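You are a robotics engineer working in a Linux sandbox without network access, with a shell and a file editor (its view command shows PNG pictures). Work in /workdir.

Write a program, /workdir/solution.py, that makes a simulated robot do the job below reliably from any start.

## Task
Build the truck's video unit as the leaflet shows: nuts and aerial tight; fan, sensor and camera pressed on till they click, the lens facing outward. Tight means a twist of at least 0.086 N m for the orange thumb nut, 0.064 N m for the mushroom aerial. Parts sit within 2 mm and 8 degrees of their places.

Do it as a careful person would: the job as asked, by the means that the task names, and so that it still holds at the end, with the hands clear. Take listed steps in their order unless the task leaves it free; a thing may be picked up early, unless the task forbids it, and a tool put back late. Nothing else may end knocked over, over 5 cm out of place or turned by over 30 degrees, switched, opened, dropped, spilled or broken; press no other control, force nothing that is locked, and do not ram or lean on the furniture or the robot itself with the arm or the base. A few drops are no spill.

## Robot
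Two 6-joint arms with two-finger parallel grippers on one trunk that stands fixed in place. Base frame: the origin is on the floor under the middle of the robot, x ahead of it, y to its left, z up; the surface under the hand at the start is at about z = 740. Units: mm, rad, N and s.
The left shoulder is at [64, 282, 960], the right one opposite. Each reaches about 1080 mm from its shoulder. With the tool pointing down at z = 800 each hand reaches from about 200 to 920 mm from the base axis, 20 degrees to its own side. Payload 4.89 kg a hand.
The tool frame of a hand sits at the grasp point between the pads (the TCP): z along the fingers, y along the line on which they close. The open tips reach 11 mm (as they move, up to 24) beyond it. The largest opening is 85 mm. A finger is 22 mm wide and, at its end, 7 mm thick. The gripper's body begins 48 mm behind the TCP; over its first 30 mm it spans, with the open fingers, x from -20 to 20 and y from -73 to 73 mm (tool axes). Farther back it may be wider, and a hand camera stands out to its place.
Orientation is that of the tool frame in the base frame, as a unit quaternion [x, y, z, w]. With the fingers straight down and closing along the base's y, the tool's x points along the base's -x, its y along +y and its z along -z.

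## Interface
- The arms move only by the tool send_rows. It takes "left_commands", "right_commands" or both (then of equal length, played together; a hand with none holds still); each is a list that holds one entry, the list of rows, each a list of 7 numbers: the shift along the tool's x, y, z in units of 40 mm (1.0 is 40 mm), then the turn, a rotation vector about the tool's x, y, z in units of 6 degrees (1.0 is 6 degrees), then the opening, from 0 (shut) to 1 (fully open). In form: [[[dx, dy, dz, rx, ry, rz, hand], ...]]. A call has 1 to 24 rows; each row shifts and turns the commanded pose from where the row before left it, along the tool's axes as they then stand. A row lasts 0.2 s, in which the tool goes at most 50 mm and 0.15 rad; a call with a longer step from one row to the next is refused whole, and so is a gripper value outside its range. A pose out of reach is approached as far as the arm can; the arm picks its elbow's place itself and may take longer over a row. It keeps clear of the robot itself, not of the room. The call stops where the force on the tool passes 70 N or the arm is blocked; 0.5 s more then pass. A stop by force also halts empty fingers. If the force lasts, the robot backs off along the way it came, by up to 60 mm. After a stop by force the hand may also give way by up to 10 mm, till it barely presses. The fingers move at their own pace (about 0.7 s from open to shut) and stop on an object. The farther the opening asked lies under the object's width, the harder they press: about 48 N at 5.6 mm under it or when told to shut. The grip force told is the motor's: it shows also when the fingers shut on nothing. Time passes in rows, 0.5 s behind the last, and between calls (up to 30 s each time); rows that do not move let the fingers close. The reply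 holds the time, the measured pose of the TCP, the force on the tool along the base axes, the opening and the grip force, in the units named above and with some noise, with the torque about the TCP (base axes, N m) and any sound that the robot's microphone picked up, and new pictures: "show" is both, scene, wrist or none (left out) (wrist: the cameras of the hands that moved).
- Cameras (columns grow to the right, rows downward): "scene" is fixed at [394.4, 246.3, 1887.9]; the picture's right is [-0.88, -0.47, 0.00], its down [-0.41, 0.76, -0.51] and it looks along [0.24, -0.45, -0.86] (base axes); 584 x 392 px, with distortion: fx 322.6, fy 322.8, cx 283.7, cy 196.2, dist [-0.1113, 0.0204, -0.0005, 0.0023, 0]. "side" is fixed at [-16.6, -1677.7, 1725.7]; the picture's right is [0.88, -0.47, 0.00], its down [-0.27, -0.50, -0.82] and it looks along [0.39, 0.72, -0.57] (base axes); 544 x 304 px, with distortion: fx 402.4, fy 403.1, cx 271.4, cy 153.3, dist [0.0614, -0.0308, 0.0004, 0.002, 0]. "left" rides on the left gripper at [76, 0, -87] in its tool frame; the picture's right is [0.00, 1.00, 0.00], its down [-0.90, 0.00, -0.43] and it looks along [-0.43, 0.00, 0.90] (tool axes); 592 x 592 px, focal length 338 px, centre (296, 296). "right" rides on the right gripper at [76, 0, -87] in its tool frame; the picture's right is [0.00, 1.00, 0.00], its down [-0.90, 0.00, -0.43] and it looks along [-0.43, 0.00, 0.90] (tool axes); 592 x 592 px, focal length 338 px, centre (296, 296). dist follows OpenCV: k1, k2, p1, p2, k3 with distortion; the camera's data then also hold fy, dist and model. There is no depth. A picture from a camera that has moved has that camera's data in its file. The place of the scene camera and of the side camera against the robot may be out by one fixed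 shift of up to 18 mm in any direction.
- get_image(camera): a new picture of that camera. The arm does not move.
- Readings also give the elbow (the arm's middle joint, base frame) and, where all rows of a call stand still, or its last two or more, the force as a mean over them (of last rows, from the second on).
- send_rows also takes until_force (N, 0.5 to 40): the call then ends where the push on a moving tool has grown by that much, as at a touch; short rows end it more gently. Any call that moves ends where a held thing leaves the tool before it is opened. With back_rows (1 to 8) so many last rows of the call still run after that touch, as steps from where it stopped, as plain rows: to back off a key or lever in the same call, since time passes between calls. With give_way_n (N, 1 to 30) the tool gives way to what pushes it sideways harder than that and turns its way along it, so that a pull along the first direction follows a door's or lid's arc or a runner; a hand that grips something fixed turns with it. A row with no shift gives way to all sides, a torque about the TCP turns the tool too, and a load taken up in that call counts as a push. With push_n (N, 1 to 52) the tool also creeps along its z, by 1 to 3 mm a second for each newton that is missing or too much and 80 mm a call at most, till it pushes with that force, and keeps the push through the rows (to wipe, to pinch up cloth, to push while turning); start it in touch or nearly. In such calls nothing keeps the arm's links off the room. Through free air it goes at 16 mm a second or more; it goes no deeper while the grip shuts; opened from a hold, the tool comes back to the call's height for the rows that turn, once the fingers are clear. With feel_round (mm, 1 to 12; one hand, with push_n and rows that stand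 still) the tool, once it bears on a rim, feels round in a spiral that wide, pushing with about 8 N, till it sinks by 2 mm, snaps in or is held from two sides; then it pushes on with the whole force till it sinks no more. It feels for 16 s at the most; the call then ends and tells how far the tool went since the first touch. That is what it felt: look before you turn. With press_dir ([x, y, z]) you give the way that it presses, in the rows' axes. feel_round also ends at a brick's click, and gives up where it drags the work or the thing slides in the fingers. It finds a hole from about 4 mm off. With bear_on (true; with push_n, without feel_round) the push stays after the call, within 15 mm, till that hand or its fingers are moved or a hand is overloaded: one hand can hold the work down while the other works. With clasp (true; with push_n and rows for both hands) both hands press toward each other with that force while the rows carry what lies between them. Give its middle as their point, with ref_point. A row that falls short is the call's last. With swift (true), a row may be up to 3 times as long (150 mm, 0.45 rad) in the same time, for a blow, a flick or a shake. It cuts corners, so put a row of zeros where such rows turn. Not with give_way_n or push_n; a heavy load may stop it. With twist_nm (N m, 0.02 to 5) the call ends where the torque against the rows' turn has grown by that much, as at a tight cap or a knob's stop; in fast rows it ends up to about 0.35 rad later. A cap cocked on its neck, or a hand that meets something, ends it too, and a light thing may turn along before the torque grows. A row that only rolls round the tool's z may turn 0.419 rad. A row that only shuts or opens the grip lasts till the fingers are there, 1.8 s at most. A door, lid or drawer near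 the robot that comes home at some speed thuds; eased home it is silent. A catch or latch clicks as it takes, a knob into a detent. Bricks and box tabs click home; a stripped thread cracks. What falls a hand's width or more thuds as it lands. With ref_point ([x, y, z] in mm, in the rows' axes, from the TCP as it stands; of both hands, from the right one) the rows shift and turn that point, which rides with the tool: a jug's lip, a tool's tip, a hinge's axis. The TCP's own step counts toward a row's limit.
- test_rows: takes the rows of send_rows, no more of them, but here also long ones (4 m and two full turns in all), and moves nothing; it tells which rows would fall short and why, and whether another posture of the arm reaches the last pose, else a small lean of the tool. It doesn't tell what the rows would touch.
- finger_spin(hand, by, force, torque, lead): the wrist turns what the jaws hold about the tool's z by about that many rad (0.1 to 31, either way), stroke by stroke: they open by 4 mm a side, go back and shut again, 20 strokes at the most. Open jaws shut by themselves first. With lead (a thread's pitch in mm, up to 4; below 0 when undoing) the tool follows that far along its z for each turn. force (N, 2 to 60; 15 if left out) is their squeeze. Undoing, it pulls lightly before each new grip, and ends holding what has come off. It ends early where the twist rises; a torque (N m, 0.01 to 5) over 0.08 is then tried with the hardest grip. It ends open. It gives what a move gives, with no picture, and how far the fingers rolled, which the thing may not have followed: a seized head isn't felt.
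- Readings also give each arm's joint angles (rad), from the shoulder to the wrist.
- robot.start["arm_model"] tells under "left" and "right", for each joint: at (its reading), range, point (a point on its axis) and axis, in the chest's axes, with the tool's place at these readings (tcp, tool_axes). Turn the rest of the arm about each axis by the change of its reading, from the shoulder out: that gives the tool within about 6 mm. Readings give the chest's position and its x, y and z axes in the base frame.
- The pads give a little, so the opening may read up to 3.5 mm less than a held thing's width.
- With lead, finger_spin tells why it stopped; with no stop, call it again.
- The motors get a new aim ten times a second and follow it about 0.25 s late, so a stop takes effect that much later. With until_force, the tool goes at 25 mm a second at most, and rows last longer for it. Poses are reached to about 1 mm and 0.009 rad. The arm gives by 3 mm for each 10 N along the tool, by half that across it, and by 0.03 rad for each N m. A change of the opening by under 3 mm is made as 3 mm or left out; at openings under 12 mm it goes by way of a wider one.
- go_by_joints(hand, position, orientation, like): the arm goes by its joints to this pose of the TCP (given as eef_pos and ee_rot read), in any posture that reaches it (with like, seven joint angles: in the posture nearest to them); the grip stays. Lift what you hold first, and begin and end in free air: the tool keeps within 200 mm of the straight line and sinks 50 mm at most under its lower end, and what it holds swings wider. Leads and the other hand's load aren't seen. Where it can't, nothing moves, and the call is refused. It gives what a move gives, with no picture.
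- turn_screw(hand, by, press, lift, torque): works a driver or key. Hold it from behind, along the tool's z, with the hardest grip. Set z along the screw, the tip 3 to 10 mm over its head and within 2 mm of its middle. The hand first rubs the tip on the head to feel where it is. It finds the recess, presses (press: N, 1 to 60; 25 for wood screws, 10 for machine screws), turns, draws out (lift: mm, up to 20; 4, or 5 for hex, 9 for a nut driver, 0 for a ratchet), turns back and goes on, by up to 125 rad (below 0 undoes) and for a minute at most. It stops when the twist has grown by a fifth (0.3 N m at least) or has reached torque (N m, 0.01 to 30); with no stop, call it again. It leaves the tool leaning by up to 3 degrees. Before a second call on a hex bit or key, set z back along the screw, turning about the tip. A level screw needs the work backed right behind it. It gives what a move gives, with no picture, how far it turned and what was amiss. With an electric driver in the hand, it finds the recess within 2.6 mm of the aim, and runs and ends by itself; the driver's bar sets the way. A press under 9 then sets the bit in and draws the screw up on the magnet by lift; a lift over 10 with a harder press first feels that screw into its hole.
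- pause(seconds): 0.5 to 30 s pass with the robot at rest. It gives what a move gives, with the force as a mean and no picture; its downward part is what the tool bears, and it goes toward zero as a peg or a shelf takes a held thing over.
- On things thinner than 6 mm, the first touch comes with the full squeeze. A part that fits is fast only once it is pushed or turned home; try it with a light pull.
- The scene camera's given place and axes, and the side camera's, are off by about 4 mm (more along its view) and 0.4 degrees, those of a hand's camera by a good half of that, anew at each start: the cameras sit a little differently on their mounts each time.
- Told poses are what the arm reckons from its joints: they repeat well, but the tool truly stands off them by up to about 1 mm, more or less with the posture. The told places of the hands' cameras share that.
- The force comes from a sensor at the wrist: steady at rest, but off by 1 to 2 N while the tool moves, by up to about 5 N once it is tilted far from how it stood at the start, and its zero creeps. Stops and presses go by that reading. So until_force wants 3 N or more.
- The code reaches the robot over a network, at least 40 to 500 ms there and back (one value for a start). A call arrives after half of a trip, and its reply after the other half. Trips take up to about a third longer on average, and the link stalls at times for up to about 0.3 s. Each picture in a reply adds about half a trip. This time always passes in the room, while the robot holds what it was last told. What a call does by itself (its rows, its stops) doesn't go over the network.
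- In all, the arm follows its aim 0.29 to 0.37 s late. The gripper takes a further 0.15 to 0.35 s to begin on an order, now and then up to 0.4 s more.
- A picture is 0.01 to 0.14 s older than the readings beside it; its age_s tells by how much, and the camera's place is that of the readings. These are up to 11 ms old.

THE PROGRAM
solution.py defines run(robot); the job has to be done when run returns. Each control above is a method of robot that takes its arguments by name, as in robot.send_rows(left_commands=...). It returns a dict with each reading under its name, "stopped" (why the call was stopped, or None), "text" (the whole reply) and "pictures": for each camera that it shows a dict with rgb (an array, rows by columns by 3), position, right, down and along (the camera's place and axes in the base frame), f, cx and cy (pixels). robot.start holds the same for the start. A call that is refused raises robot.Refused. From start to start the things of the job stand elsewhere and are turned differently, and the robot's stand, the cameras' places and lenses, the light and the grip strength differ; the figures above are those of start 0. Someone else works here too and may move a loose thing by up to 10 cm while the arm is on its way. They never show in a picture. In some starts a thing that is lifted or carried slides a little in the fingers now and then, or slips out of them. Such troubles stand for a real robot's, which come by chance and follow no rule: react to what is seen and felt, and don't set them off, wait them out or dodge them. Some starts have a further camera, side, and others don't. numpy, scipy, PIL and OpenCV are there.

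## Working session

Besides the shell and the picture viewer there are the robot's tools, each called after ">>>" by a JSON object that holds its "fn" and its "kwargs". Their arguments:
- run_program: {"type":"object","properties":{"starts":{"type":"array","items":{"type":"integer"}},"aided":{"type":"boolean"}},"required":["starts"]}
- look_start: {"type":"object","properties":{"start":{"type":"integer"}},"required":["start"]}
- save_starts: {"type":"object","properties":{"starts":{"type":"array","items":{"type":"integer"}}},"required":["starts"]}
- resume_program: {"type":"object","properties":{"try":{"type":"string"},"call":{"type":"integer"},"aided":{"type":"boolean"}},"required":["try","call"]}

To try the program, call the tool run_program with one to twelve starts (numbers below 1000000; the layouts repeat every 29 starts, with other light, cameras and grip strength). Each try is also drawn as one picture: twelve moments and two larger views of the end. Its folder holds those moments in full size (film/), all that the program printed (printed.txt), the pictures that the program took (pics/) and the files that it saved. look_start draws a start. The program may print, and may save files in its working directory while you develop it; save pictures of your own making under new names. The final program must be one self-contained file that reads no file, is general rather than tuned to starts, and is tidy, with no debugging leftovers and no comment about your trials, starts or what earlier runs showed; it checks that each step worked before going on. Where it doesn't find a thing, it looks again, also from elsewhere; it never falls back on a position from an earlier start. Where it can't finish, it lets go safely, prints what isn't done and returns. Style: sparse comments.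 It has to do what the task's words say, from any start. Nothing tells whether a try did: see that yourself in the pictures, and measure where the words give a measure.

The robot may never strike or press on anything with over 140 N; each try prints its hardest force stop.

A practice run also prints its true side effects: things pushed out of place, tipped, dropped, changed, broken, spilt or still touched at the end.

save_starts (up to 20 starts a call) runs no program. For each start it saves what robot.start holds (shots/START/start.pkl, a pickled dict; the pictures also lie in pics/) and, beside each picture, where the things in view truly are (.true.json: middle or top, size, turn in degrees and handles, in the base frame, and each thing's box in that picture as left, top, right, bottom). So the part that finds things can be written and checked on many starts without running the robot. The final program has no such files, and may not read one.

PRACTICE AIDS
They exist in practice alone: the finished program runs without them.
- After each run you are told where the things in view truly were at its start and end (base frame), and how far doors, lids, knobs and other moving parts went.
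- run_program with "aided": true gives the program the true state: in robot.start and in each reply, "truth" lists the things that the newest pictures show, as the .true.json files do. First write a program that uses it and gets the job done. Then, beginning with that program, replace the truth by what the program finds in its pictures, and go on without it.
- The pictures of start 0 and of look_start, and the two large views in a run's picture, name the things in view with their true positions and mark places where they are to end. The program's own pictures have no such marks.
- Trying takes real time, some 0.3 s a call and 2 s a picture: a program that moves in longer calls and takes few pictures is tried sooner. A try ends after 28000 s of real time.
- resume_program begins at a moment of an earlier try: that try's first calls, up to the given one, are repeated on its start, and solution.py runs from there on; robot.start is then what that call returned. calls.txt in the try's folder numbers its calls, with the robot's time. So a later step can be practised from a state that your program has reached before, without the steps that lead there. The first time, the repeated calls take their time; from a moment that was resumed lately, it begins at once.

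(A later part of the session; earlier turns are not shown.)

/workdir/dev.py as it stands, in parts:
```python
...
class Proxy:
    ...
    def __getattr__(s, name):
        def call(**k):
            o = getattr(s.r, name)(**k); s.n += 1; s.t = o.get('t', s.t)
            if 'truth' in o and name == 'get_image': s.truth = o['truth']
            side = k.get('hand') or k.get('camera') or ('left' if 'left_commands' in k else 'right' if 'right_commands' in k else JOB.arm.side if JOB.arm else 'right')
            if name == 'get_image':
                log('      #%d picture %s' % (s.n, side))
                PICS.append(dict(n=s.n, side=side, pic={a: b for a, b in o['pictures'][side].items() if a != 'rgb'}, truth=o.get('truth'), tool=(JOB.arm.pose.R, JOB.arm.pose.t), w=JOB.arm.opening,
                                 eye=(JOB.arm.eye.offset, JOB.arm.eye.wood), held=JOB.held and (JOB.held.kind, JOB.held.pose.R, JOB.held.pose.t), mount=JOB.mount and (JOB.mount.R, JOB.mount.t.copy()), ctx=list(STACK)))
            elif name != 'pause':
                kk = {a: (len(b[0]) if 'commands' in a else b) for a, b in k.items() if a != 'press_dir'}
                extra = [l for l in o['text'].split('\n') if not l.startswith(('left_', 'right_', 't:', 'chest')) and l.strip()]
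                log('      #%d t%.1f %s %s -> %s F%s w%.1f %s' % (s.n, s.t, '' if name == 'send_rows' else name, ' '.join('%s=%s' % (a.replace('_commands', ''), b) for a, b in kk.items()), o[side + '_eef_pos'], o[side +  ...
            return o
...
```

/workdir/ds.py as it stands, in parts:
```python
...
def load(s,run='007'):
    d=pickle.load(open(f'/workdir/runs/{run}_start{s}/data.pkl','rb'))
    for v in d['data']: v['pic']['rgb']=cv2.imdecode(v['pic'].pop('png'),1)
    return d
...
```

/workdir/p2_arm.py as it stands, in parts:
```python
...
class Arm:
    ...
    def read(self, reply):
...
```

>>> {"fn": "run_program", "kwargs": {"starts": [0,3,13,19], "aided": true}}

```text
start 0: the program ran to its end; ended at 406 s after 321 calls; force stops 3, the hardest at 102 N; side effects: none; picture: runs/009_start0/film.png
truly, at the start (base frame, mm): red grommet middle [583.0, 67.0, 745.0], turned -33.0 degrees; brass standoff middle [617.0, -99.0, 753.0], turned 111.0 degrees; red grommet middle [850.0, 45.0, 745.0], turned -93.0 degrees; brass standoff middle [739.0, 161.0, 753.0], turned -113.0 degrees; red grommet middle [735.0, 232.0, 751.0], turned -102.0 degrees; brass standoff middle [582.0, -37.0, 747.0], turned 39.0 degrees; red grommet middle [683.0, 255.0, 751.0], turned -117.0 degrees; brass standoff middle [756.0, -184.0, 753.0], turned -20.0 degrees; green power board middle [594.0, 195.0, 751.0], turned 1.0 degrees; purple transmitter board middle [803.0, -112.0, 756.0], turned -171.0 degrees; orange thumb nut middle [835.0, 184.0, 750.0], turned 26.0 degrees; orange thumb nut middle [788.0, -170.0, 754.0], turned -3.0 degrees; round fan middle [684.0, 166.0, 751.0], turned 177.0 degrees; white camera middle [723.0, 280.0,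 760.0], turned 127.0 degrees; yellow position sensor middle [836.0, 90.0, 750.0], turned 49.0 degrees; mushroom aerial middle [876.0, -19.0, 749.0], turned -171.0 degrees
truly, at the end (base frame, mm): red grommet middle [583.0, 67.0, 745.0], turned -33.0 degrees; brass standoff middle [618.0, -100.0, 753.0], turned 111.0 degrees; red grommet middle [850.0, 45.0, 745.0], turned -93.0 degrees; brass standoff middle [740.0, 160.0, 753.0], turned -113.0 degrees; red grommet middle [727.0, 157.0, 751.0], turned -98.0 degrees; brass standoff middle [582.0, -37.0, 747.0], turned 39.0 degrees; green power board middle [716.0, 55.0, 764.0], turned -91.0 degrees; purple transmitter board middle [804.0, -112.0, 756.0], turned -170.0 degrees; orange thumb nut middle [836.0, 181.0, 750.0], turned 30.0 degrees; round fan middle [684.0, 166.0, 751.0], turned 177.0 degrees; white camera middle [723.0, 280.0, 760.0], turned 128.0 degrees; yellow position sensor middle [838.0, 90.0, 750.0], turned 55.0 degrees; mushroom aerial middle [876.0, -19.0, 749.0], turned -171.0 degrees; roof mount middle [715.0, 55.0, 768.0], turned -90.0 degrees; video kit board middle [715.0, 55.0, 747.0], turned -90.0 degrees; video unit leaflet middle [996.0, 57.0, 873.0], turned -89.0 degrees
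the right arm was stopped: stopped in row 4 (left hand): the force on the tool passed its limit at 102 N (the readings are from after the stop) (hand on the other arm); the commanded pose is now the measured one
the right arm was stopped: stopped in row 2 (left hand): the force on the tool passed its limit at 77 N (the readings are from after the stop) (hand on the other arm); the commanded pose is now the measured one
the right arm was stopped: stopped in row 3 (left hand): the force on the tool passed its limit at 95 N (the readings are from after the stop) (hand on the other arm); the commanded pose is now the measured one
placed 4 cpu 16

start 3: the program ran to its end; ended at 482 s after 455 calls; force stops 4, the hardest at 96 N; side effects: none; picture: runs/009_start3/film.png
truly, at the start (base frame, mm): red grommet middle [820.0, 39.0, 751.0], turned 127.0 degrees; brass standoff middle [846.0, 83.0, 747.0], turned -3.0 degrees; red grommet middle [822.0, 227.0, 751.0], turned -128.0 degrees; brass standoff middle [786.0, 10.0, 753.0], turned -12.0 degrees; red grommet middle [625.0, 317.0, 745.0], turned -169.0 degrees; brass standoff middle [842.0, -112.0, 747.0], turned -169.0 degrees; red grommet middle [584.0, 227.0, 745.0], turned -130.0 degrees; brass standoff middle [766.0, 57.0, 753.0], turned -102.0 degrees; green power board middle [691.0, 290.0, 752.0], turned -2.0 degrees; purple transmitter board middle [606.0, 61.0, 756.0], turned 176.0 degrees; orange thumb nut middle [850.0, 188.0, 748.0], turned -84.0 degrees; orange thumb nut middle [611.0, -76.0, 754.0], turned -50.0 degrees; round fan middle [721.0, 213.0, 751.0], turned -142.0 degrees; white camera middle [595.0, 169.0, 758.0], turned -62.0 degrees; yellow position sensor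 middle [818.0, -50.0, 753.0], turned 159.0 degrees; mushroom aerial middle [675.0, -60.0, 755.0], turned 127.0 degrees
truly, at the end (base frame, mm): brass standoff middle [846.0, 83.0, 747.0], turned -3.0 degrees; brass standoff middle [786.0, 11.0, 753.0], turned -12.0 degrees; brass standoff middle [842.0, -112.0, 747.0], turned -169.0 degrees; red grommet middle [696.0, 78.0, 756.0], turned 25.0 degrees; brass standoff middle [767.0, 58.0, 753.0], turned -102.0 degrees; green power board middle [715.0, 57.0, 767.0], turned -90.0 degrees; purple transmitter board middle [607.0, 63.0, 756.0], turned 176.0 degrees; orange thumb nut middle [850.0, 188.0, 748.0], turned -84.0 degrees; orange thumb nut middle [611.0, -73.0, 754.0], turned -50.0 degrees; round fan middle [723.0, 215.0, 751.0], turned -142.0 degrees; white camera middle [587.0, 172.0, 756.0], turned -63.0 degrees; yellow position sensor middle [818.0, -49.0, 753.0], turned 159.0 degrees; mushroom aerial middle [674.0, -57.0, 755.0], turned 126.0 degrees; caddy middle [632.0, 417.0, 757.0], turned -90.0 degrees; folded club t-shirt middle [651.0, -328.0, 771.0], turned -89.0 degrees; folded club t-shirt middle [649.0, -336.0, 750.0], turned -91.0 degrees
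the right arm was stopped: stopped in row 13 (left hand): the force on the tool passed its limit at 92 N (the readings are from after the stop) (hand on the other arm); the commanded pose is now the measured one
the fingers met something over the grommet
the right arm was stopped: stopped in row 3 (left hand): the force on the tool passed its limit at 96 N (the readings are from after the stop) (hand on the other arm); the commanded pose is now the measured one
the right arm was stopped: stopped in row 5 (left hand): the force on the tool passed its limit at 91 N (the readings are from after the stop) (hand on the other arm); the commanded pose is now the measured one
the right arm was stopped: stopped in row 3 (left hand): the force on the tool passed its limit at 87 N (the readings are from after the stop) (hand on the other arm); the commanded pose is now the measured one
placed 4 cpu 20

start 13: the program ran to its end; ended at 344 s after 232 calls; force stops 0; side effects: none; picture: runs/009_start13/film.png
truly, at the start (base frame, mm): red grommet middle [759.0, 119.0, 751.0], turned -51.0 degrees; brass standoff middle [788.0, -66.0, 747.0], turned 142.0 degrees; red grommet middle [584.0, -65.0, 751.0], turned -30.0 degrees; brass standoff middle [774.0, 84.0, 753.0], turned 10.0 degrees; red grommet middle [767.0, 251.0, 751.0], turned -120.0 degrees; brass standoff middle [561.0, 108.0, 753.0], turned -64.0 degrees; red grommet middle [765.0, 297.0, 751.0], turned 96.0 degrees; brass standoff middle [787.0, -194.0, 747.0], turned 155.0 degrees; green power board middle [662.0, 201.0, 752.0], turned 8.0 degrees; purple transmitter board middle [644.0, -158.0, 756.0], turned -115.0 degrees; orange thumb nut middle [676.0, -44.0, 754.0], turned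 103.0 degrees; orange thumb nut middle [655.0, 258.0, 754.0], turned 167.0 degrees; round fan middle [555.0, -7.0, 751.0], turned -55.0 degrees; white camera middle [750.0, 47.0, 760.0], turned 88.0 degrees; yellow position sensor middle [548.0, -104.0, 751.0], turned -3.0 degrees; mushroom aerial middle [764.0, -136.0, 752.0], turned -78.0 degrees
truly, at the end (base frame, mm): brass standoff middle [770.0, 82.0, 753.0], turned 10.0 degrees; red grommet middle [680.0, 34.0, 756.0], turned -117.0 degrees; brass standoff middle [557.0, 106.0, 753.0], turned -64.0 degrees; red grommet middle [680.0, 73.0, 756.0], turned 84.0 degrees; green power board middle [660.0, 53.0, 767.0], turned 90.0 degrees; purple transmitter board middle [641.0, -160.0, 756.0], turned -115.0 degrees; orange thumb nut middle [672.0, -46.0, 754.0], turned 102.0 degrees; orange thumb nut middle [651.0, 257.0, 754.0], turned 167.0 degrees; round fan middle [552.0, -9.0, 751.0], turned -55.0 degrees; white camera middle [746.0, 44.0, 760.0], turned 88.0 degrees; yellow position sensor middle [534.0, -103.0, 747.0], turned -14.0 degrees; mushroom aerial middle [767.0, -132.0, 752.0], turned -74.0 degrees; roof mount middle [660.0, 53.0, 768.0], turned -90.0 degrees; video kit board middle [660.0, 53.0, 747.0], turned -90.0 degrees; video unit leaflet middle [944.0, 105.0, 873.0], turned -93.0 degrees; transponder middle [715.0, 360.0, 748.0], turned -102.0 degrees
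placed 5 cpu 8

start 19: the program ran to its end; ended at 412 s after 356 calls; force stops 0; side effects: none; picture: runs/009_start19/film.png
truly, at the start (base frame, mm): red grommet middle [729.0, 208.0, 751.0], turned -130.0 degrees; brass standoff middle [733.0, 296.0, 753.0], turned 77.0 degrees; red grommet middle [622.0, 71.0, 751.0], turned -41.0 degrees; brass standoff middle [849.0, -82.0, 747.0], turned 139.0 degrees; red grommet middle [776.0, 142.0, 751.0], turned 48.0 degrees; brass standoff middle [822.0, 132.0, 753.0], turned 152.0 degrees; red grommet middle [627.0, 111.0, 751.0], turned -132.0 degrees; brass standoff middle [774.0, 72.0, 753.0], turned -177.0 degrees; green power board middle [580.0, 212.0, 750.0], turned 129.0 degrees; purple transmitter board middle [604.0, -8.0, 756.0], turned -174.0 degrees; orange thumb nut middle [849.0, -19.0, 748.0], turned 35.0 degrees; orange thumb nut middle [856.0, 179.0, 748.0], turned -175.0 degrees; round fan middle [737.0, -72.0, 751.0], turned 48.0 degrees; white camera middle [771.0, 193.0, 760.0], turned -108.0 degrees; yellow position sensor middle [599.0, -99.0, 752.0], turned 86.0 degrees; mushroom aerial middle [824.0, -168.0, 753.0], turned 47.0 degrees
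truly, at the end (base frame, mm): green power board middle [576.0, 203.0, 750.0], turned 131.0 degrees; purple transmitter board middle [603.0, -7.0, 756.0], turned -174.0 degrees; orange thumb nut middle [849.0, -19.0, 748.0], turned 35.0 degrees; round fan middle [736.0, -71.0, 751.0], turned 48.0 degrees; white camera middle [769.0, 194.0, 760.0], turned -108.0 degrees; yellow position sensor middle [586.0, -98.0, 747.0], turned 93.0 degrees; mushroom aerial middle [823.0, -164.0, 753.0], turned 103.0 degrees; roof mount middle [713.0, 56.0, 768.0], turned -90.0 degrees; video kit board middle [713.0, 56.0, 747.0], turned -90.0 degrees; caddy middle [632.0, 417.0, 757.0], turned -90.0 degrees; transponder middle [765.0, 360.0, 748.0], turned -102.0 degrees; stopwatch middle [771.0, 437.0, 748.0], turned -82.0 degrees; thermometer middle [849.0, 360.0, 749.0], turned -84.0 degrees; tachometer middle [860.0, 435.0, 749.0], turned -95.0 degrees; folded club t-shirt middle [651.0, -328.0, 771.0], turned -89.0 degrees; folded club t-shirt middle [649.0, -336.0, 750.0], turned -91.0 degrees
the fingers met something over the green board
the fingers met something over the green board
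the fingers met something over the green board
placed 4 cpu 17
```

```bash
cd /workdir; grep -n -B14 -m1 'TROUBLE' runs/009_start0/log.txt | cut -c1-260; echo ......; grep -A60 -m1 'CHECKPOINT' runs/009_start13/log.txt | cut -c1-330
```

```text
351-      #257 t328.1  right=4 -> [669.8, -112.2, 888.7] F[0.0, -0.2, 0.3] w85.1 right joints allow a turn about the tool's z of: [2.269, -3.84]
352-      #259 picture right
353-      #260 t330.9  right=3 -> [669.8, -241.5, 889.2] F[0.2, 1.0, 0.1] w85.1 right joints allow a turn about the tool's z of: [2.443, -3.665]
354-      #262 picture right
355-      #263 t333.6  right=3 -> [799.7, -241.4, 888.8] F[-1.1, -0.1, -0.3] w85.1 right joints allow a turn about the tool's z of: [2.443, -3.491]
356-      #265 picture right
357-      #266 t336.6  right=3 -> [799.7, -111.9, 888.9] F[-0.2, 0.3, 0.0] w85.1 right joints allow a turn about the tool's z of: [2.269, -3.665]
358-      #268 picture right
359-      #269 t339.6  right=4 -> [800.0, 38.0, 888.7] F[-0.4, 0.0, -0.1] w85.1 right joints allow a turn about the tool's z of: [2.094, -3.84]
360-      #271 picture right
361-    > find_parts 
362-    < find_parts [<purple board 804.4 -112.5 751.4 ax[0.01 0.   1.  ] s0.30 low745.1>, <aerial 875.8 -20.2 748.1 ax[-0.11 -0.99  0.08] s0.39 low738.5>, <fan 686.2 166.8 746.5 ax[0.08 0.05 1.  ] s0.36 low739.5>, <sensor 838.1 89.0 751.5 ax[ 0.35 -0.02  0.94
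363-   > inspect [[583.31  65.89 745.19]]
364-      #272 t346.0  right=4 -> [694.4, 51.7, 854.9] F[0.8, 0.1, -0.4] w85.1 right joints allow a turn about the tool's z of: [2.269, -3.665] | stops so far: 1, the hardest at 102 N | stopped in row 4 (left hand): the force on the tool passed its limit at 10
365:!!! TROUBLE the right arm was stopped: stopped in row 4 (left hand): the force on the tool passed its limit at 102 N (the readings are from after the stop) (hand on the other arm); the commanded pose is now the measured one
......
CHECKPOINT call 61 placed 0 cpu 5
> install [Step('grommet', -20, -20, 0, 40)]
 > fetch [grommet]
  > locate [grommet]
   > inspect [[758.   118.99 751.17]]
      #62 t85.2  left=3 -> [825.3, 119.0, 846.0] F[-0.1, 0.4, -0.3] w85.3 left joints allow a turn about the tool's z of: [3.142, -2.793]
      #64 picture left
      #65 t87.7  left=2 -> [757.4, 89.9, 845.8] F[0.6, 0.6, -0.4] w85.3 left joints allow a turn about the tool's z of: [3.316, -2.793]
      #67 picture left
    > find_parts 
    < find_parts [<green board 660.3 200.5 752.4 ax[-0.  0.  1.] s0.54 low745.7>, <grommet 757.5 118.4 752.0 ax[ 0.01 -0.01  1.  ] s0.57 low746.9>, <standoff 772.8 83.8 753.3 ax[-0.03  0.    1.  ] s0.38 low746.2>]
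   < inspect [<green board 660.3 200.5 752.4 ax[-0.  0.  1.] s0.54 low745.7>, <grommet 757.5 118.4 752.0 ax[ 0.01 -0.01  1.  ] s0.57 low746.9>, <standoff 772.8 83.8 753.3 ax[-0.03  0.    1.  ] s0.38 low746.2>]
  < locate <grommet 757.5 118.4 752.0 ax[ 0.01 -0.01  1.  ] s0.57 low746.9> truth [759.0, 119.0, 751.0] tilt 0 yaw -51.0
  > take [<grommet 757.5 118.4 752.0 ax[ 0.01 -0.01  1.  ] s0.57 low746.9>]
   > plan_grasp [<grommet 757.5 118.4 752.0 ax[ 0.01 -0.01  1.  ] s0.57 low746.9>, []]
   < plan_grasp G(P(757.7 118.1 772.6|z[-0.01  0.01 -1.  ] h-177) w11.5 cost1.5)
      #68 t91.1  left=1 -> [757.4, 118.1, 831.8] F[0.1, 0.5, -0.1] w18.4 left joints allow a turn about the tool's z of: [3.316, -2.618]
      #69 t92.3  left=2 -> [757.5, 117.9, 785.2] F[0.2, 0.4, 0.4] w18.4 left joints allow a turn about the tool's z of: [3.316, -2.618]
   > close_on [<grommet 757.5 118.4 752.0 ax[ 0.01 -0.01  1.  ] s0.57 low746.9>, G(P(757.7 118.1 772.6|z[-0.01  0.01 -1.  ] h-177) w11.5 cost1.5), 13.18]
      #70 t93.8  left=4 until_force=4 -> [757.4, 118.2, 772.0] F[-0.2, 0.4, 0.0] w18.4 left joints allow a turn about the tool's z of: [3.316, -2.618]
      #71 t95.4  left=1 -> [757.4, 118.2, 772.1] F[-0.2, 0.2, 0.4] w11.6 left joints allow a turn about the tool's z of: [3.316, -2.618]
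   < close_on <grommet -0.4 0.0 20.1 ax[ 0. -0. -1.] s0.00 low15.1>
 > thread_on [Step('grommet', -20, -20, 0, 40)]
  > seat_for [Step('grommet', -20, -20, 0, 40)]
  < seat_for [P(-20.0 -20.0 0.0|z[0. 0. 1.] h120), 0.02]
      #72 t96.9  left=3 -> [757.8, 118.1, 831.8] F[-0.3, 0.1, -0.5] w11.6 left joints allow a turn about the tool's z of: [3.316, -2.618]
      #73 t98.2  left=3 -> [734.4, 80.0, 831.8] F[0.6, 0.9, -0.4] w11.6 left joints allow a turn about the tool's z of: [3.665, -2.269]
      #75 picture left
  > check_mount []
  < check_mount P(663.7 54.6 751.2|z[0. 0. 1.] h-90) yaw -89.75 s0.57
  > check_hold []
  < check_hold <grommet -0.6 0.9 20.1 ax[ 0.04  0.   -1.  ] s0.31 low14.9> None
      #76 t101.0  left=3 -> [643.7, 73.3, 831.3] F[0.2, 0.6, -0.2] w11.6 left joints allow a turn about the tool's z of: [3.665, -2.269]
      #77 t102.0  left=1 -> [644.2, 73.3, 818.7] F[0.0, 0.3, 0.4] w11.6 left joints allow a turn about the tool's z of: [3.665, -2.269]
      #78 t103.0  left=1 -> [644.2, 73.3, 818.8] F[-0.3, 0.1, 0.2] w11.6 left joints allow a turn about the tool's z of: [3.665, -2.269]
      #79 t103.9  left=1 -> [644.8, 74.2, 819.9] F[0.1, 0.3, -0.4] w11.6 left joints allow a turn about the tool's z of: [3.665, -2.269]
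      #80 t104.9  left=1 -> [643.4, 73.9, 820.1] F[0.1, 0.1, -0.3] w11.6 left joints allow a turn about the tool's z of: [3.665, -2.269]
      #81 t106.0  left=1 -> [644.2, 73.3, 819.0] F[0.0, 0.4, -0.4] w11.6 left joints allow a turn about the tool's z of: [3.665, -2.269]
      #82 t106.9  left=1 -> [644.8, 74.0, 819.2] F[0.0, 0.1, -0.3] w11.6 left joints allow a turn about the tool's z of: [3.665, -2.269]
      #83 t107.9  left=1 -> [644.3, 73.5, 819.0] F[-0.1, 0.4, -0.6] w11.6 left joints allow a turn about the tool's z of: [3.665, -2.269]
      #84 t109.2  left=2 until_force=4 -> [644.3, 73.6, 815.0] F[0.2, 0.2, -0.4] w11.6 left joints allow a turn about the tool's z of: [3.665, -2.269] | stopped in row 2 (left hand): the force on the tool changed by as much as was asked; the commanded pose now lies on the row's line, as far along as the tool got
  > height []
  < height 38.64
  > feel []
      #85 t128.9  left=2 push_n=8 feel_round=3 -> [642.2, 75.3, 776.8] F[-3.3, -4.2, 9.2] w11.6 left joints allow a turn about the tool's z of: [3.665, -2.269] | the left tool went since the first touch: [-2.2, 1.9, -0.1]
 < thread_on [P(-20.0 -20.0 0.0|z[0. 0. 1.] h120), 0.02]
 > height []
 < height 0.44
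      #86 t129.9  left=1 until_force=12 -> [642.4, 75.2, 776.8] F[-4.6, -4.7, 14.9] w11.6 left joints allow a turn about the tool's z of: [3.665, -2.269]
 > height []
 < height 0.44
 > let_go []
      #87 t131.9  left=1 -> [642.5, 75.3, 776.8] F[0.0, -0.6, 0.3] w18.1 left joints allow a turn about the tool's z of: [3.665, -2.269]
      #88 t133.3  left=3 -> [643.1, 77.5, 827.1] F[0.0, 0.1, -0.7] w18.4 left joints allow a turn about the tool's z of: [3.665, -2.269]
      #89 t134.2  left=1 -> [642.7, 75.1, 832.3] F[0.3, 0.4, -1.0] w18.4 left joints allow a turn about the tool's z of: [3.665, -2.269]
      #90 t136.2  left=3 -> [673.3, 74.2, 841.6] F[-0.2, 0.4, -0.5] w85.3 left joints allow a turn about the tool's z of: [3.316, -2.618]
      #92 picture left
CHECKPOINT call 92 placed 1 cpu 6
> install [Step('grommet', 20, 20, 0, 40)]
 > fetch [grommet]
  > locate [grommet]
```

```bash
cd /workdir && python - <<'E'
s=open('dev.py').read()
s=s.replace("and l.strip()]","and l.strip() and 'joints allow' not in l]").replace("' | '.join(extra)[:600]","' | '.join(extra).replace('the force on the tool changed by as much as was asked; the commanded pose now lies on the row\\'s line, as far along as the tool got','TOUCH').replace(' (left hand)','')[:600]")
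open('dev.py','w').write(s)
E
cat > lg.sh <<'E'
#!/bin/bash
sed -E 's/(left|right) joints allow[^]]*\]//; s/the force on the tool changed by as much.*got/TOUCH/; s/\(left hand\)//' "$@"
E
chmod +x lg.sh; ./lg.sh runs/009_start0/log.txt | grep -n 'left=' | tail -4 | cut -c1-200;  ./lg.sh runs/009_start0/log.txt | sed -n 325,350p | cut -c1-200; for s in 0 3 13 19; do echo == $s; ./lg.sh runs/009_start$s/log.txt | grep -E '> install|check_hold <|check_mount P|feel_round|TOUCH' | cut -c1-200; done
```

```text
447:      #316 t401.2  left=10 -> [723.3, 57.1, 834.4] F[-0.1, -0.9, 0.0] w84.8 left hand out of reach, approached as far as the arm can: row 1 (row 1: joint 6 at its end (1 is at the shoulder); short
449:      #319 t403.8  left=2 -> [723.4, 57.5, 900.5] F[0.2, -0.2, 0.2] w84.8  | stops so far: 3, the hardest at 102 N
450:      #320 t404.9  left=24 -> [723.4, 58.2, 900.6] F[-0.1, -0.2, 0.3] w84.8 left hand out of reach, approached as far as the arm can: row 1 (row 1: joint 6 at its end (1 is at the shoulder); short
451:      #321 t405.9  left=2 -> [724.2, 58.8, 901.4] F[-0.3, -0.9, 0.4] w84.8 left hand out of reach, approached as far as the arm can: row 1 (row 1: joint 6 at its end (1 is at the shoulder); short 
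      #240 t304.8  left=3 -> [721.5, 186.4, 831.9] F[-0.1, -0.1, 1.0] w11.6 left hand out of reach, approached as far as the arm can: row 1 (row 1: joint 6 at its end (1 is at the shoulder); short by 
      #241 t305.9  left=3 -> [723.1, 177.3, 830.5] F[-0.2, 0.0, 0.6] w11.6 left hand out of reach, approached as far as the arm can: row 1 (row 1: joint 6 at its end (1 is at the shoulder); short by 2
      #242 t306.9  left=3 -> [724.0, 168.6, 828.8] F[0.5, 0.2, 1.0] w11.6 left hand out of reach, approached as far as the arm can: row 1 (row 1: joint 6 at its end (1 is at the shoulder); short by 22
      #243 t307.9  left=2 -> [725.8, 159.2, 828.2] F[0.3, 0.1, 0.1] w11.6 left hand out of reach, approached as far as the arm can: row 1 (row 1: joint 6 at its end (1 is at the shoulder); short by 33
      #244 t309.2  left=2 until_force=4 -> [726.2, 159.2, 819.9] F[0.8, 0.2, 1.3] w11.6 
 < thread_on [P(-20.0 20.0 0.0|z[0. 0. 1.] h90), 0]
 > height []
 < height 39.00
      #245 t312.5  left=11 until_force=12 -> [726.6, 159.3, 785.0] F[0.4, 0.2, 2.2] w11.6  | stopped in row 11 : TOUCH
 > height []
 < height 4.10
 > let_go []
      #246 t314.0  left=1 -> [725.7, 159.7, 785.2] F[0.1, 0.1, 3.8] w18.5 
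      #247 t315.2  left=2 -> [725.4, 159.7, 833.9] F[-0.2, 0.0, -0.2] w18.5 
      #248 t316.3  left=1 -> [725.4, 159.6, 834.0] F[0.1, 0.0, -0.1] w18.5 
      #249 t318.0  left=24 -> [725.9, 160.2, 833.9] F[0.0, -0.2, 0.3] w85.1 left hand out of reach, approached as far as the arm can: row 1 (row 1: joint 6 at its end (1 is at the shoulder); short by 
      #251 picture left
CHECKPOINT call 251 placed 3 cpu 12
> install [Step('grommet', 20, -20, 0, 33.3)]
 > fetch [grommet]
  > locate [grommet]
   > search []
      #252 t320.6  left=2 -> [725.9, 160.0, 899.9] F[0.3, -0.1, 0.2] w85.1 
      #253 t321.7  left=24 -> [725.0, 161.8, 900.5] F[0.4, -0.2, 0.6] w85.1 left hand out of reach, approached as far as the arm can: row 1 (row 1: joint 6 at its end (1 is at the shoulder); short by 
      #254 t325.1  right=13 -> [668.6, 36.4, 889.4] F[-7.5, -12.4, 2.6] w84.5 
      #256 picture right
== 0
> install [Step('grommet', -20, -20, 0, 40)]
  < check_mount P(715.5 56.3 751.9|z[-0.  0.  1.] h-90) yaw -89.89 s0.64
  < check_hold <grommet -1.1 -1.2 21.2 ax[ 0.03 -0.   -1.  ] s0.43 low16.0> None
      #89 t115.1  left=2 until_force=4 -> [696.8, 74.6, 816.3] F[0.7, -0.8, 0.9] w11.6  | stopped in row 2 : TOUCH
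      #90 t134.9  left=2 push_n=8 feel_round=3 -> [695.1, 76.7, 777.9] F[0.5, -6.9, 9.9] w11.2 left hand out of reach, approached as far as the arm can: row 2 (row 2: joint 6 at its end (1 is at the s
> install [Step('grommet', 20, 20, 0, 40)]
  < check_mount P(715.4 57.3 751.9|z[-0.  0.  1.] h-90) yaw -89.72 s0.19
  < check_hold <grommet 0.1 -1.6 21.7 ax[-0. -0. -1.] s0.47 low16.7> None
      #144 t193.5  left=12 until_force=12 -> [739.3, 177.2, 783.6] F[0.1, 0.6, 2.7] w11.2  | stopped in row 12 : TOUCH
> install [Step('grommet', -20, 20, 0, 33.3)]
   < check_hold <grommet -2.6 -0.3 25.0 ax[ 0. -0. -1.] s0.50 low20.0> None
      #190 t243.1  left=4 until_force=3 -> [714.4, 205.0, 774.1] F[0.4, 0.0, 1.6] w11.6  | stopped in row 4 : TOUCH
   < check_hold <grommet -1.0 -1.2 24.1 ax[-0.02 -0.   -1.  ] s0.51 low19.0> None
      #213 t273.9  left=4 until_force=3 -> [715.5, 205.7, 772.8] F[-0.1, 0.0, 1.1] w11.2  | stopped in row 4 : TOUCH
  < check_mount P(715.0 57.5 751.9|z[-0.  0.  1.] h-90) yaw -89.76 s0.17
  < check_hold <grommet -0.5 -1.3 24.0 ax[-0.04 -0.   -1.  ] s0.52 low18.8> None
      #245 t312.5  left=11 until_force=12 -> [726.6, 159.3, 785.0] F[0.4, 0.2, 2.2] w11.6  | stopped in row 11 : TOUCH
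> install [Step('grommet', 20, -20, 0, 33.3)]
> install [Step('grommet', 20, -20, 0, 33.3)]
> install [Step('grommet', 20, -20, 0, 33.3)]
> install [Step('green board', 0, 0, 10, 40)]
  < check_mount P(715.4 57.1 751.9|z[-0.  0.  1.] h-90) yaw -89.74 s0.61
  < check_hold <green board -0.5 -0.2 22.6 ax[-0.11  0.02 -0.99] s0.45 low15.0> None
== 3
> install [Step('grommet', -20, -20, 0, 40)]
  < check_mount P(715.5 55.8 751.1|z[0. 0. 1.] h-90) yaw -89.76 s0.67
  < check_hold <grommet 0.3 -1.0 19.8 ax[ 0.03 -0.   -1.  ] s0.54 low14.6> None
> install [Step('grommet', 20, 20, 0, 40)]
> install [Step('grommet', 20, 20, 0, 40)]
      #182 t191.0  right=3 until_force=4 -> [709.8, 53.8, 873.5] F[-0.6, -3.1, -1.1] w18.7 right hand out of reach, approached as far as the arm can: row 3 (row 3: the arm would meet the other arm; sh
> install [Step('grommet', 20, 20, 0, 40)]
  < check_mount P(716.0 56.0 751.1|z[0. 0. 1.] h-90) yaw -89.75 s0.62
  < check_hold <grommet -0.1 -0.8 20.6 ax[-0.07 -0.   -1.  ] s0.42 low15.2> None
      #210 t221.2  left=2 until_force=4 -> [736.9, 33.8, 816.0] F[0.6, 0.1, -0.7] w10.9  | stops so far: 1, the hardest at 92 N | stopped in row 2 : TOUCH
      #211 t240.6  left=2 push_n=8 feel_round=3 -> [735.6, 36.4, 777.9] F[-1.5, -5.6, 7.5] w10.9  | the left tool went since the first touch: [-1.7, 2.5, -0.1] | stops so far: 1, the hardest at 92 N
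> install [Step('grommet', -20, 20, 0, 33.3)]
  < check_mount P(715.3 58.6 751.1|z[0. 0. 1.] h-90) yaw -90.08 s0.56
  < check_hold <grommet -0.2 -0.6 20.9 ax[ 0.03 -0.   -1.  ] s0.60 low15.8> None
> install [Step('grommet', 20, -20, 0, 33.3)]
> install [Step('grommet', 20, -20, 0, 33.3)]
> install [Step('grommet', 20, -20, 0, 33.3)]
> install [Step('green board', 0, 0, 10, 40)]
  < check_mount P(716.0 58.3 751.1|z[0. 0. 1.] h-90) yaw -90.32 s0.63
  < check_hold <green board 1.1 1.5 21.3 ax[-0.01 -0.01 -1.  ] s0.59 low14.6> None
== 13
> install [Step('grommet', -20, -20, 0, 40)]
  < check_mount P(663.7 54.6 751.2|z[0. 0. 1.] h-90) yaw -89.75 s0.57
  < check_hold <grommet -0.6 0.9 20.1 ax[ 0.04  0.   -1.  ] s0.31 low14.9> None
      #84 t109.2  left=2 until_force=4 -> [644.3, 73.6, 815.0] F[0.2, 0.2, -0.4] w11.6  | stopped in row 2 : TOUCH
      #85 t128.9  left=2 push_n=8 feel_round=3 -> [642.2, 75.3, 776.8] F[-3.3, -4.2, 9.2] w11.6  | the left tool went since the first touch: [-2.2, 1.9, -0.1]
> install [Step('grommet', 20, 20, 0, 40)]
  < check_mount P(662.7 55.1 751.2|z[-0.  0.  1.] h-90) yaw -89.59 s0.56
  < check_hold <grommet -1.4 0.7 21.1 ax[ 0.04  0.   -1.  ] s0.43 low15.9> None
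      #117 t165.8  left=2 until_force=4 -> [682.6, 34.1, 816.0] F[-0.1, 0.2, -0.5] w11.6  | stopped in row 2 : TOUCH
      #118 t185.4  left=2 push_n=8 feel_round=3 -> [680.1, 35.3, 777.3] F[-2.7, -5.7, 9.7] w11.1  | the left tool went since the first touch: [-2.2, 0.8, -0.1]
> install [Step('grommet', -20, 20, 0, 33.3)]
  < check_mount P(660.9 54.9 751.2|z[-0.  0.  1.] h-90) yaw -89.59 s0.58
  < check_hold <grommet -0.3 0.3 20.9 ax[ 0.04  0.   -1.  ] s0.51 low15.7> None
      #151 t224.8  left=2 until_force=4 -> [681.0, 74.7, 808.7] F[-0.2, -0.1, -0.9] w11.1  | stopped in row 2 : TOUCH
      #152 t244.1  left=2 push_n=8 feel_round=3 -> [678.0, 73.6, 777.1] F[2.9, -2.9, 7.5] w11.1  | the left tool went since the first touch: [-3.3, -0.6, -0.1]
> install [Step('grommet', 20, -20, 0, 33.3)]
  < check_mount P(658.0 53.3 751.2|z[-0. -0.  1.] h-90) yaw -89.67 s0.55
  < check_hold <grommet 0.3 0.1 21.1 ax[ 0.04  0.   -1.  ] s0.43 low15.9> None
> install [Step('green board', 0, 0, 10, 40)]
  < check_mount P(659.0 51.6 751.2|z[-0.  0.  1.] h-90) yaw -89.57 s0.55
  < check_hold <green board -2.3 1.4 21.6 ax[-0.01 -0.   -1.  ] s0.55 low15.0> None
      #220 t324.8  left=2 until_force=4 -> [661.1, 49.0, 819.1] F[-0.5, -0.2, 0.1] w18.1  | stopped in row 2 : TOUCH
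      #221 t330.1  left=2 push_n=8 feel_round=3 -> [659.9, 50.8, 788.8] F[0.2, 0.3, -0.2] w18.1  | the left tool went since the first touch: [-0.7, 1.5, -29.9] | stopped in row 2 : it sank and bears a
== 19
> install [Step('grommet', -20, -20, 0, 40)]
  < check_mount P(716.2 53.4 751.8|z[-0.  0.  1.] h-90) yaw -89.70 s0.58
  < check_hold <grommet -1.0 -1.0 21.2 ax[ 0.03 -0.   -1.  ] s0.48 low16.0> None
      #85 t99.1  left=2 until_force=4 -> [695.5, 74.1, 815.7] F[-0.1, 0.0, -0.4] w11.2  | stopped in row 2 : TOUCH
      #86 t118.6  left=2 push_n=8 feel_round=3 -> [694.2, 76.9, 777.3] F[-2.4, -6.4, 7.4] w11.2  | the left tool went since the first touch: [-1.9, 2.6, -0.1]
> install [Step('grommet', 20, 20, 0, 40)]
  < check_mount P(714.0 55.5 751.8|z[-0.  0.  1.] h-90) yaw -89.57 s0.59
  < check_hold <grommet 1.4 0.7 20.7 ax[ 0.  0. -1.] s0.60 low15.7> None
> install [Step('grommet', -20, 20, 0, 33.3)]
   < check_hold <grommet 2.0 0.7 24.8 ax[-0.06  0.   -1.  ] s0.56 low19.5> None
      #153 t194.8  left=4 until_force=3 -> [701.6, 205.7, 772.6] F[0.0, -0.3, 0.4] w10.8  | stopped in row 4 : TOUCH
  < check_mount P(715.1 55.2 751.8|z[-0.  0.  1.] h-89) yaw -89.09 s0.56
  < check_hold <grommet -0.0 -0.3 20.2 ax[-0.03 -0.   -1.  ] s0.40 low15.0> None
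> install [Step('grommet', 20, -20, 0, 33.3)]
   < check_hold <grommet 0.0 0.6 25.7 ax[-0.04  0.   -1.  ] s0.50 low20.4> None
      #270 t317.5  left=4 until_force=3 -> [704.0, 205.6, 773.4] F[0.1, -0.4, 0.7] w11.6  | stopped in row 4 : TOUCH
  < check_mount P(714.7 55.1 751.9|z[-0.  0.  1.] h-90) yaw -89.54 s0.17
  < check_hold <grommet -0.4 1.0 23.9 ax[-0.06  0.   -1.  ] s0.51 low18.5> None
> install [Step('green board', 0, 0, 10, 40)]
      #320 t372.5  left=5 until_force=4 -> [579.2, 212.1, 781.2] F[0.2, -0.4, 0.4] w24.8  | stopped in row 4 : TOUCH
> install [Step('green board', 0, 0, 10, 40)]
      #336 t389.2  left=5 until_force=4 -> [579.6, 213.3, 778.1] F[0.1, 0.1, -1.0] w25.6  | stopped in row 5 : TOUCH
> install [Step('green board', 0, 0, 10, 40)]
      #352 t406.5  left=5 until_force=4 -> [578.8, 203.7, 781.6] F[0.4, -0.2, 0.4] w24.8  | stopped in row 4 : TOUCH
```

```bash
cd /workdir && ./lg.sh runs/009_start0/log.txt | grep -B16 -A3 -m1 'joint 6 at' | cut -c1-250; echo; ./lg.sh runs/009_start0/log.txt | grep -E 'plan_grasp|< locate|close_on <' | cut -c1-200;  echo; ./lg.sh runs/009_start19/log.txt | grep -E '< plan_grasp|< locate|close_on <' | cut -c1-200; python - <<'E'
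import pickle
d=pickle.load(open('shots/0/start.pkl','rb')); print(d['arm_model']['left']); print(d['left_joint angles'])
E
```

```text
    < find_parts [<green board 594.5 196.5 752.2 ax[-0.18 -0.    0.98] s0.51 low741.2>, <fan 686.5 166.2 748.8 ax[-0.02 -0.11  0.99] s0.23 low741.5>, <camera 720.8 285.9 760.7 ax[ 0.   -0.01  1.  ] s0.42 low746.5>, <grommet 683.7 256.7 751.9 ax[0.04 
   < inspect [<green board 594.5 196.5 752.2 ax[-0.18 -0.    0.98] s0.51 low741.2>, <fan 686.5 166.2 748.8 ax[-0.02 -0.11  0.99] s0.23 low741.5>, <camera 720.8 285.9 760.7 ax[ 0.   -0.01  1.  ] s0.42 low746.5>, <grommet 683.7 256.7 751.9 ax[0.04 0.01
  < locate <grommet 683.7 256.7 751.9 ax[0.04 0.01 1.  ] s0.58 low746.6> truth [683.0, 255.0, 751.0] tilt 0 yaw -117.0
  > take [<grommet 683.7 256.7 751.9 ax[0.04 0.01 1.  ] s0.58 low746.6>]
   > plan_grasp [<grommet 683.7 256.7 751.9 ax[0.04 0.01 1.  ] s0.58 low746.6>, []]
   < plan_grasp G(P(684.6 256.9 772.8|z[-0.04 -0.01 -1.  ] h-175) w11.5 cost2.6)
      #68 t88.2  left=1 -> [684.9, 256.8, 833.0] F[0.5, -0.3, 0.5] w18.5 
      #69 t89.4  left=2 -> [684.6, 256.3, 786.2] F[0.1, -0.6, 0.9] w18.5 
   > close_on [<grommet 683.7 256.7 751.9 ax[0.04 0.01 1.  ] s0.58 low746.6>, G(P(684.6 256.9 772.8|z[-0.04 -0.01 -1.  ] h-175) w11.5 cost2.6), 13.15]
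      #70 t91.0  left=4 until_force=4 -> [684.4, 256.6, 773.0] F[0.3, -0.1, 1.2] w18.5 
      #71 t92.5  left=1 -> [684.4, 256.6, 773.0] F[0.5, 0.0, 1.1] w11.6 
   < close_on <grommet -0.2 0.0 21.1 ax[-0. -0. -1.] s0.00 low16.1>
 > thread_on [Step('grommet', -20, -20, 0, 40)]
  > seat_for [Step('grommet', -20, -20, 0, 40)]
  < seat_for [P(-20.0 -20.0 0.0|z[0. 0. 1.] h-45), 0]
      #72 t94.0  left=3 -> [684.6, 256.4, 834.4] F[0.5, -0.4, 0.5] w11.6 
      #73 t98.6  left=24 -> [669.0, 80.9, 834.7] F[0.1, -0.6, 0.3] w11.6 left hand out of reach, approached as far as the arm can: row 19 (row 19: joint 6 at its end (1 is at the shoulder); short by 3.0 mm and 0.035 rad) | 
      #74 t99.7  left=3 -> [668.8, 81.7, 834.7] F[-0.1, 0.4, 0.6] w11.6 left hand out of reach, approached as far as the arm can: row 1 (row 1: joint 6 at its end (1 is at the shoulder); short by 10.0 mm and 0.14 rad) | 
      #76 picture left
  > check_mount []

  < locate <grommet 683.7 256.7 751.9 ax[0.04 0.01 1.  ] s0.58 low746.6> truth [683.0, 255.0, 751.0] tilt 0 yaw -117.0
   > plan_grasp [<grommet 683.7 256.7 751.9 ax[0.04 0.01 1.  ] s0.58 low746.6>, []]
   < plan_grasp G(P(684.6 256.9 772.8|z[-0.04 -0.01 -1.  ] h-175) w11.5 cost2.6)
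   < close_on <grommet -0.2 0.0 21.1 ax[-0. -0. -1.] s0.00 low16.1>
  < locate <grommet 734.5 234.9 751.2 ax[-0.01  0.02  1.  ] s0.60 low746.0> truth [735.0, 232.0, 751.0] tilt 0 yaw -102.0
   > plan_grasp [<grommet 734.5 234.9 751.2 ax[-0.01  0.02  1.  ] s0.60 low746.0>, []]
   < plan_grasp G(P(734.5 235.4 772.6|z[-0.   -0.02 -1.  ] h175) w11.5 cost3.7)
   < close_on <grommet -0.3 -0.0 21.7 ax[-0.04 -0.   -1.  ] s0.00 low16.5>
  < locate <grommet 738.0 175.9 748.8 ax[-0.05 -0.02  1.  ] s0.61 low743.5> truth [739.0, 175.0, 751.0] tilt 0 yaw -80.0
   > plan_grasp [<grommet 738.0 175.9 748.8 ax[-0.05 -0.02  1.  ] s0.61 low743.5>, []]
   < plan_grasp G(P(736.8 175.9 773.0|z[ 0.05 -0.   -1.  ] h-92) w11.5 cost18.6)
   < close_on <grommet 0.5 0.0 25.0 ax[ 0.02 -0.   -1.  ] s0.00 low19.9>
  < locate <grommet 711.7 205.2 748.6 ax[-0.03 -0.    1.  ] s0.63 low743.4> truth [714.0, 203.0, 751.0] tilt 0 yaw -79.0
   > plan_grasp [<grommet 711.7 205.2 748.6 ax[-0.03 -0.    1.  ] s0.63 low743.4>, []]
   < plan_grasp G(P(711.0 205.1 772.6|z[ 0.03  0.   -1.  ] h-172) w11.5 cost12.6)
   < close_on <grommet 0.1 -0.0 24.1 ax[-0.03  0.   -1.  ] s0.00 low18.9>
  < locate <grommet 715.4 206.2 749.2 ax[-0.03  0.    1.  ] s0.63 low744.0> truth [717.0, 204.0, 751.0] tilt 0 yaw -99.0
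   > plan_grasp [<grommet 715.4 206.2 749.2 ax[-0.03  0.    1.  ] s0.63 low744.0>, []]
   < plan_grasp G(P(714.8 206.3 772.6|z[ 0.03 -0.   -1.  ] h176) w11.5 cost10.4)
   < close_on <grommet 0.3 -0.0 24.0 ax[-0.04  0.   -1.  ] s0.00 low18.8>
  < locate <green board 591.8 196.9 751.1 ax[-0.17  0.    0.99] s0.39 low740.2> truth [592.0, 195.0, 751.0] tilt 10 yaw 0.0
   > plan_grasp [<green board 591.8 196.9 751.1 ax[-0.17  0.    0.99] s0.39 low740.2>, []]
   < plan_grasp G(P(588.1 196.9 772.4|z[ 0.17 -0.   -0.99] h-180) w18 cost6.5)
   < close_on <green board -0.5 -0.0 22.6 ax[-0.16  0.   -0.99] s0.00 low14.8>

  < locate <grommet 623.0 70.0 751.4 ax[ 0.04 -0.01  1.  ] s0.59 low746.2> truth [622.0, 71.0, 751.0] tilt 0 yaw -41.0
   < plan_grasp G(P(623.8 69.7 772.7|z[-0.04  0.01 -1.  ] h167) w11.5 cost3.5)
   < close_on <grommet -0.3 -0.0 21.2 ax[ 0.  0. -1.] s0.00 low16.2>
  < locate <grommet 728.5 207.9 752.0 ax[-0.   -0.03  1.  ] s0.56 low746.8> truth [728.0, 209.0, 751.0] tilt 0 yaw -130.0
   < plan_grasp G(P(728.5 207.2 772.8|z[ 0.    0.03 -1.  ] h175) w11.5 cost1.9)
   < close_on <grommet 0.1 -0.0 20.7 ax[-0.  0. -1.] s0.00 low15.7>
  < locate <grommet 621.4 112.3 747.8 ax[-0.05  0.04  1.  ] s0.65 low742.5> truth [626.0, 112.0, 751.0] tilt 0 yaw -131.0
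   < plan_grasp G(P(620.2 113.3 772.9|z[ 0.05 -0.04 -1.  ] h142) w11.5 cost17.4)
   < close_on <grommet -0.2 0.0 24.9 ax[-0.06 -0.   -1.  ] s0.00 low19.5>
  < locate <grommet 776.2 142.4 752.9 ax[-0.   -0.01  1.  ] s0.65 low747.8> truth [775.0, 143.0, 751.0] tilt 0 yaw 48.0
   < plan_grasp G(P(776.1 142.1 773.5|z[ 0.    0.01 -1.  ] h-176) w11.5 cost1.5)
   < close_on <grommet -0.4 -0.0 20.1 ax[-0.06  0.   -1.  ] s0.00 low14.8>
  < locate <grommet 701.0 205.2 747.3 ax[-0.02  0.04  1.  ] s0.67 low742.1> truth [704.0, 204.0, 751.0] tilt 0 yaw -138.0
   < plan_grasp G(P(700.5 206.2 772.7|z[ 0.02 -0.04 -1.  ] h116) w11.5 cost18.5)
   < close_on <grommet -0.7 -0.0 25.7 ax[-0.03  0.   -1.  ] s0.00 low20.6>
  < locate <grommet 703.5 203.9 748.9 ax[-0.03  0.    1.  ] s0.66 low743.8> truth [704.0, 205.0, 751.0] tilt 0 yaw -149.0
   < plan_grasp G(P(702.9 204.0 772.6|z[ 0.03 -0.   -1.  ] h179) w11.5 cost11.4)
   < close_on <grommet 0.1 0.0 23.9 ax[-0.06 -0.   -1.  ] s0.00 low18.5>
  < locate <green board 577.2 211.3 750.6 ax[-0.11  0.    0.99] s0.43 low740.3> truth [577.0, 213.0, 750.0] tilt 6 yaw 128.0
   < plan_grasp G(P(574.9 211.3 772.1|z[ 0.11 -0.   -0.99] h129) w18 cost24.7)
  < locate <green board 578.3 211.7 750.6 ax[-0.1   0.    0.99] s0.53 low740.6> truth [577.0, 213.0, 750.0] tilt 6 yaw 128.0
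   < plan_grasp G(P(576.1 211.7 772.2|z[ 0.1  -0.   -0.99] h-141) w18 cost6.3)
  < locate <green board 577.0 201.8 750.8 ax[-0.1   0.    0.99] s0.54 low740.8> truth [576.0, 203.0, 750.0] tilt 6 yaw 131.0
   < plan_grasp G(P(574.8 201.9 772.4|z[ 0.1  -0.   -0.99] h-139) w18 cost16.0)
{'at': [-0.03281, 0.08238, 0.0, 1.88618, 1.96908, 1.57097, -0.03264], 'range': [[-2.96706, 2.96706], [-1.65806, 1.95477], [0.0, 0.0], [0.03491, 2.86234], [-1.15192, 4.76475], [-2.96706, 2.96706], [-3.05433, 3.05433]], 'point': [[60.0, 420.0, 0.0], [64.5, 282.1, 0.0], [64.5, 282.1, 0.0], [95.2, 414.1, 423.6], [456.4, 426.0, 271.7], [460.5, 299.1, 271.7], [560.5, 302.4, 171.8]], 'axis': [[0.0, 0.0, -1.0], [-0.0328, 0.9995, 0.0], [0.0, 0.0, 0.0], [-0.0328, 0.9995, 0.0], [0.0328, -0.9995, 0.0], [0.9995, 0.0328, 0.0006], [-0.0006, -0.0002, 1.0]], 'slides': [False, False, False, False, False, False, False], 'tcp': [560.6, 302.4, 29.7], 'tool_axes': [[-1.0, -0.0001, -0.0006], [-0.0001, 1.0, 0.0002], [0.0006, 0.0002, -1.0]]}
[-0.033, 0.082, 0.0, 1.887, 1.969, 1.571, -0.033]
```

```bash
cd /workdir && ./lg.sh runs/009_start19/log.txt | grep -B12 -m1 'locate <grommet 621.4' | cut -c1-220; ./lg.sh runs/009_start19/log.txt | grep -B9 -A9 -m1 'locate <green' | cut -c1-220; ls runs/009_start19/pics | tail -8
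```

```text
 > fetch [grommet]
  > locate [grommet]
   > inspect [[627.86 110.26 751.28]]
      #132 t173.3  left=24 -> [734.0, 39.6, 833.2] F[-0.6, -0.1, -0.5] w85.2 left hand out of reach, approached as far as the arm can: row 1 (row 1: joint 6 at its end (1 is at the shoulder); short by 2.0 mm and 0.14 rad
      #133 t174.2  left=1 -> [734.5, 40.5, 833.3] F[-0.2, 0.3, -0.4] w85.2 left hand out of reach, approached as far as the arm can: row 1 (row 1: joint 6 at its end (1 is at the shoulder); short by 4.0 mm and 0.14 rad) 
      #135 picture left
      #136 t176.4  left=24 -> [733.7, 42.0, 833.1] F[-0.3, -0.2, 0.4] w85.2 left hand out of reach, approached as far as the arm can: row 1 (row 1: joint 6 at its end (1 is at the shoulder); short by 4.0 mm and 0.14 rad)
      #137 t177.3  left=1 -> [735.3, 42.7, 833.3] F[-0.7, -0.3, -0.6] w85.2 left hand out of reach, approached as far as the arm can: row 1 (row 1: joint 6 at its end (1 is at the shoulder); short by 5.0 mm and 0.14 rad)
      #139 picture left
    > find_parts 
    < find_parts [<grommet 621.4 112.3 747.8 ax[-0.05  0.04  1.  ] s0.65 low742.5>]
   < inspect [<grommet 621.4 112.3 747.8 ax[-0.05  0.04  1.  ] s0.65 low742.5>]
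  < locate <grommet 621.4 112.3 747.8 ax[-0.05  0.04  1.  ] s0.65 low742.5> truth [626.0, 112.0, 751.0] tilt 0 yaw -131.0
  > locate [green board]
   > inspect [[577.05 210.93 750.38]]
      #309 t362.1  left=24 -> [703.4, 160.1, 834.7] F[-0.2, -0.4, -1.0] w85.2 left hand out of reach, approached as far as the arm can: row 1 (row 1: joint 6 at its end (1 is at the shoulder); short by 3.0 mm and 0.14 ra
      #311 picture left
      #312 t364.2  left=24 -> [702.8, 161.2, 834.5] F[0.0, -0.6, -0.4] w85.2 left hand out of reach, approached as far as the arm can: row 1 (row 1: joint 6 at its end (1 is at the shoulder); short by 5.0 mm and 0.14 rad
      #314 picture left
    > find_parts 
    < find_parts [<green board 577.2 211.3 750.6 ax[-0.11  0.    0.99] s0.43 low740.3>]
   < inspect [<green board 577.2 211.3 750.6 ax[-0.11  0.    0.99] s0.43 low740.3>]
  < locate <green board 577.2 211.3 750.6 ax[-0.11  0.    0.99] s0.43 low740.3> truth [577.0, 213.0, 750.0] tilt 6 yaw 128.0
  > take [<green board 577.2 211.3 750.6 ax[-0.11  0.    0.99] s0.43 low740.3>]
   > plan_grasp [<green board 577.2 211.3 750.6 ax[-0.11  0.    0.99] s0.43 low740.3>, []]
   < plan_grasp G(P(574.9 211.3 772.1|z[ 0.11 -0.   -0.99] h129) w18 cost24.7)
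      #315 t367.1  left=19 -> [702.4, 162.3, 835.1] F[0.1, -0.5, -0.4] w24.8 left hand out of reach, approached as far as the arm can: row 1 (row 1: joint 6 at its end (1 is at the shoulder); short by 7.0 mm and 0.122 ra
      #316 t367.9  left=19 -> [702.6, 163.0, 835.2] F[0.0, -0.8, -0.8] w24.8 left hand out of reach, approached as far as the arm can: row 1 (row 1: joint 6 at its end (1 is at the shoulder); short by 7.0 mm and 0.122 ra
      #317 t369.2  left=3 -> [590.7, 207.8, 792.7] F[0.2, -0.4, -0.5] w24.8 
      #318 t370.1  left=1 -> [579.9, 211.7, 788.9] F[0.0, -0.5, -0.6] w24.8 
      #319 t371.0  left=1 -> [578.9, 212.0, 789.0] F[0.2, -0.4, -0.9] w24.8 
   > close_on [<green board 577.2 211.3 750.6 ax[-0.11  0.    0.99] s0.43 low740.3>, G(P(574.9 211.3 772.1|z[ 0.11 -0.   -0.99] h129) w18 cost24.7), 16.64]
363_left.json
363_left.png
366_left.json
366_left.png
380_left.json
380_left.png
383_left.json
383_left.png
```

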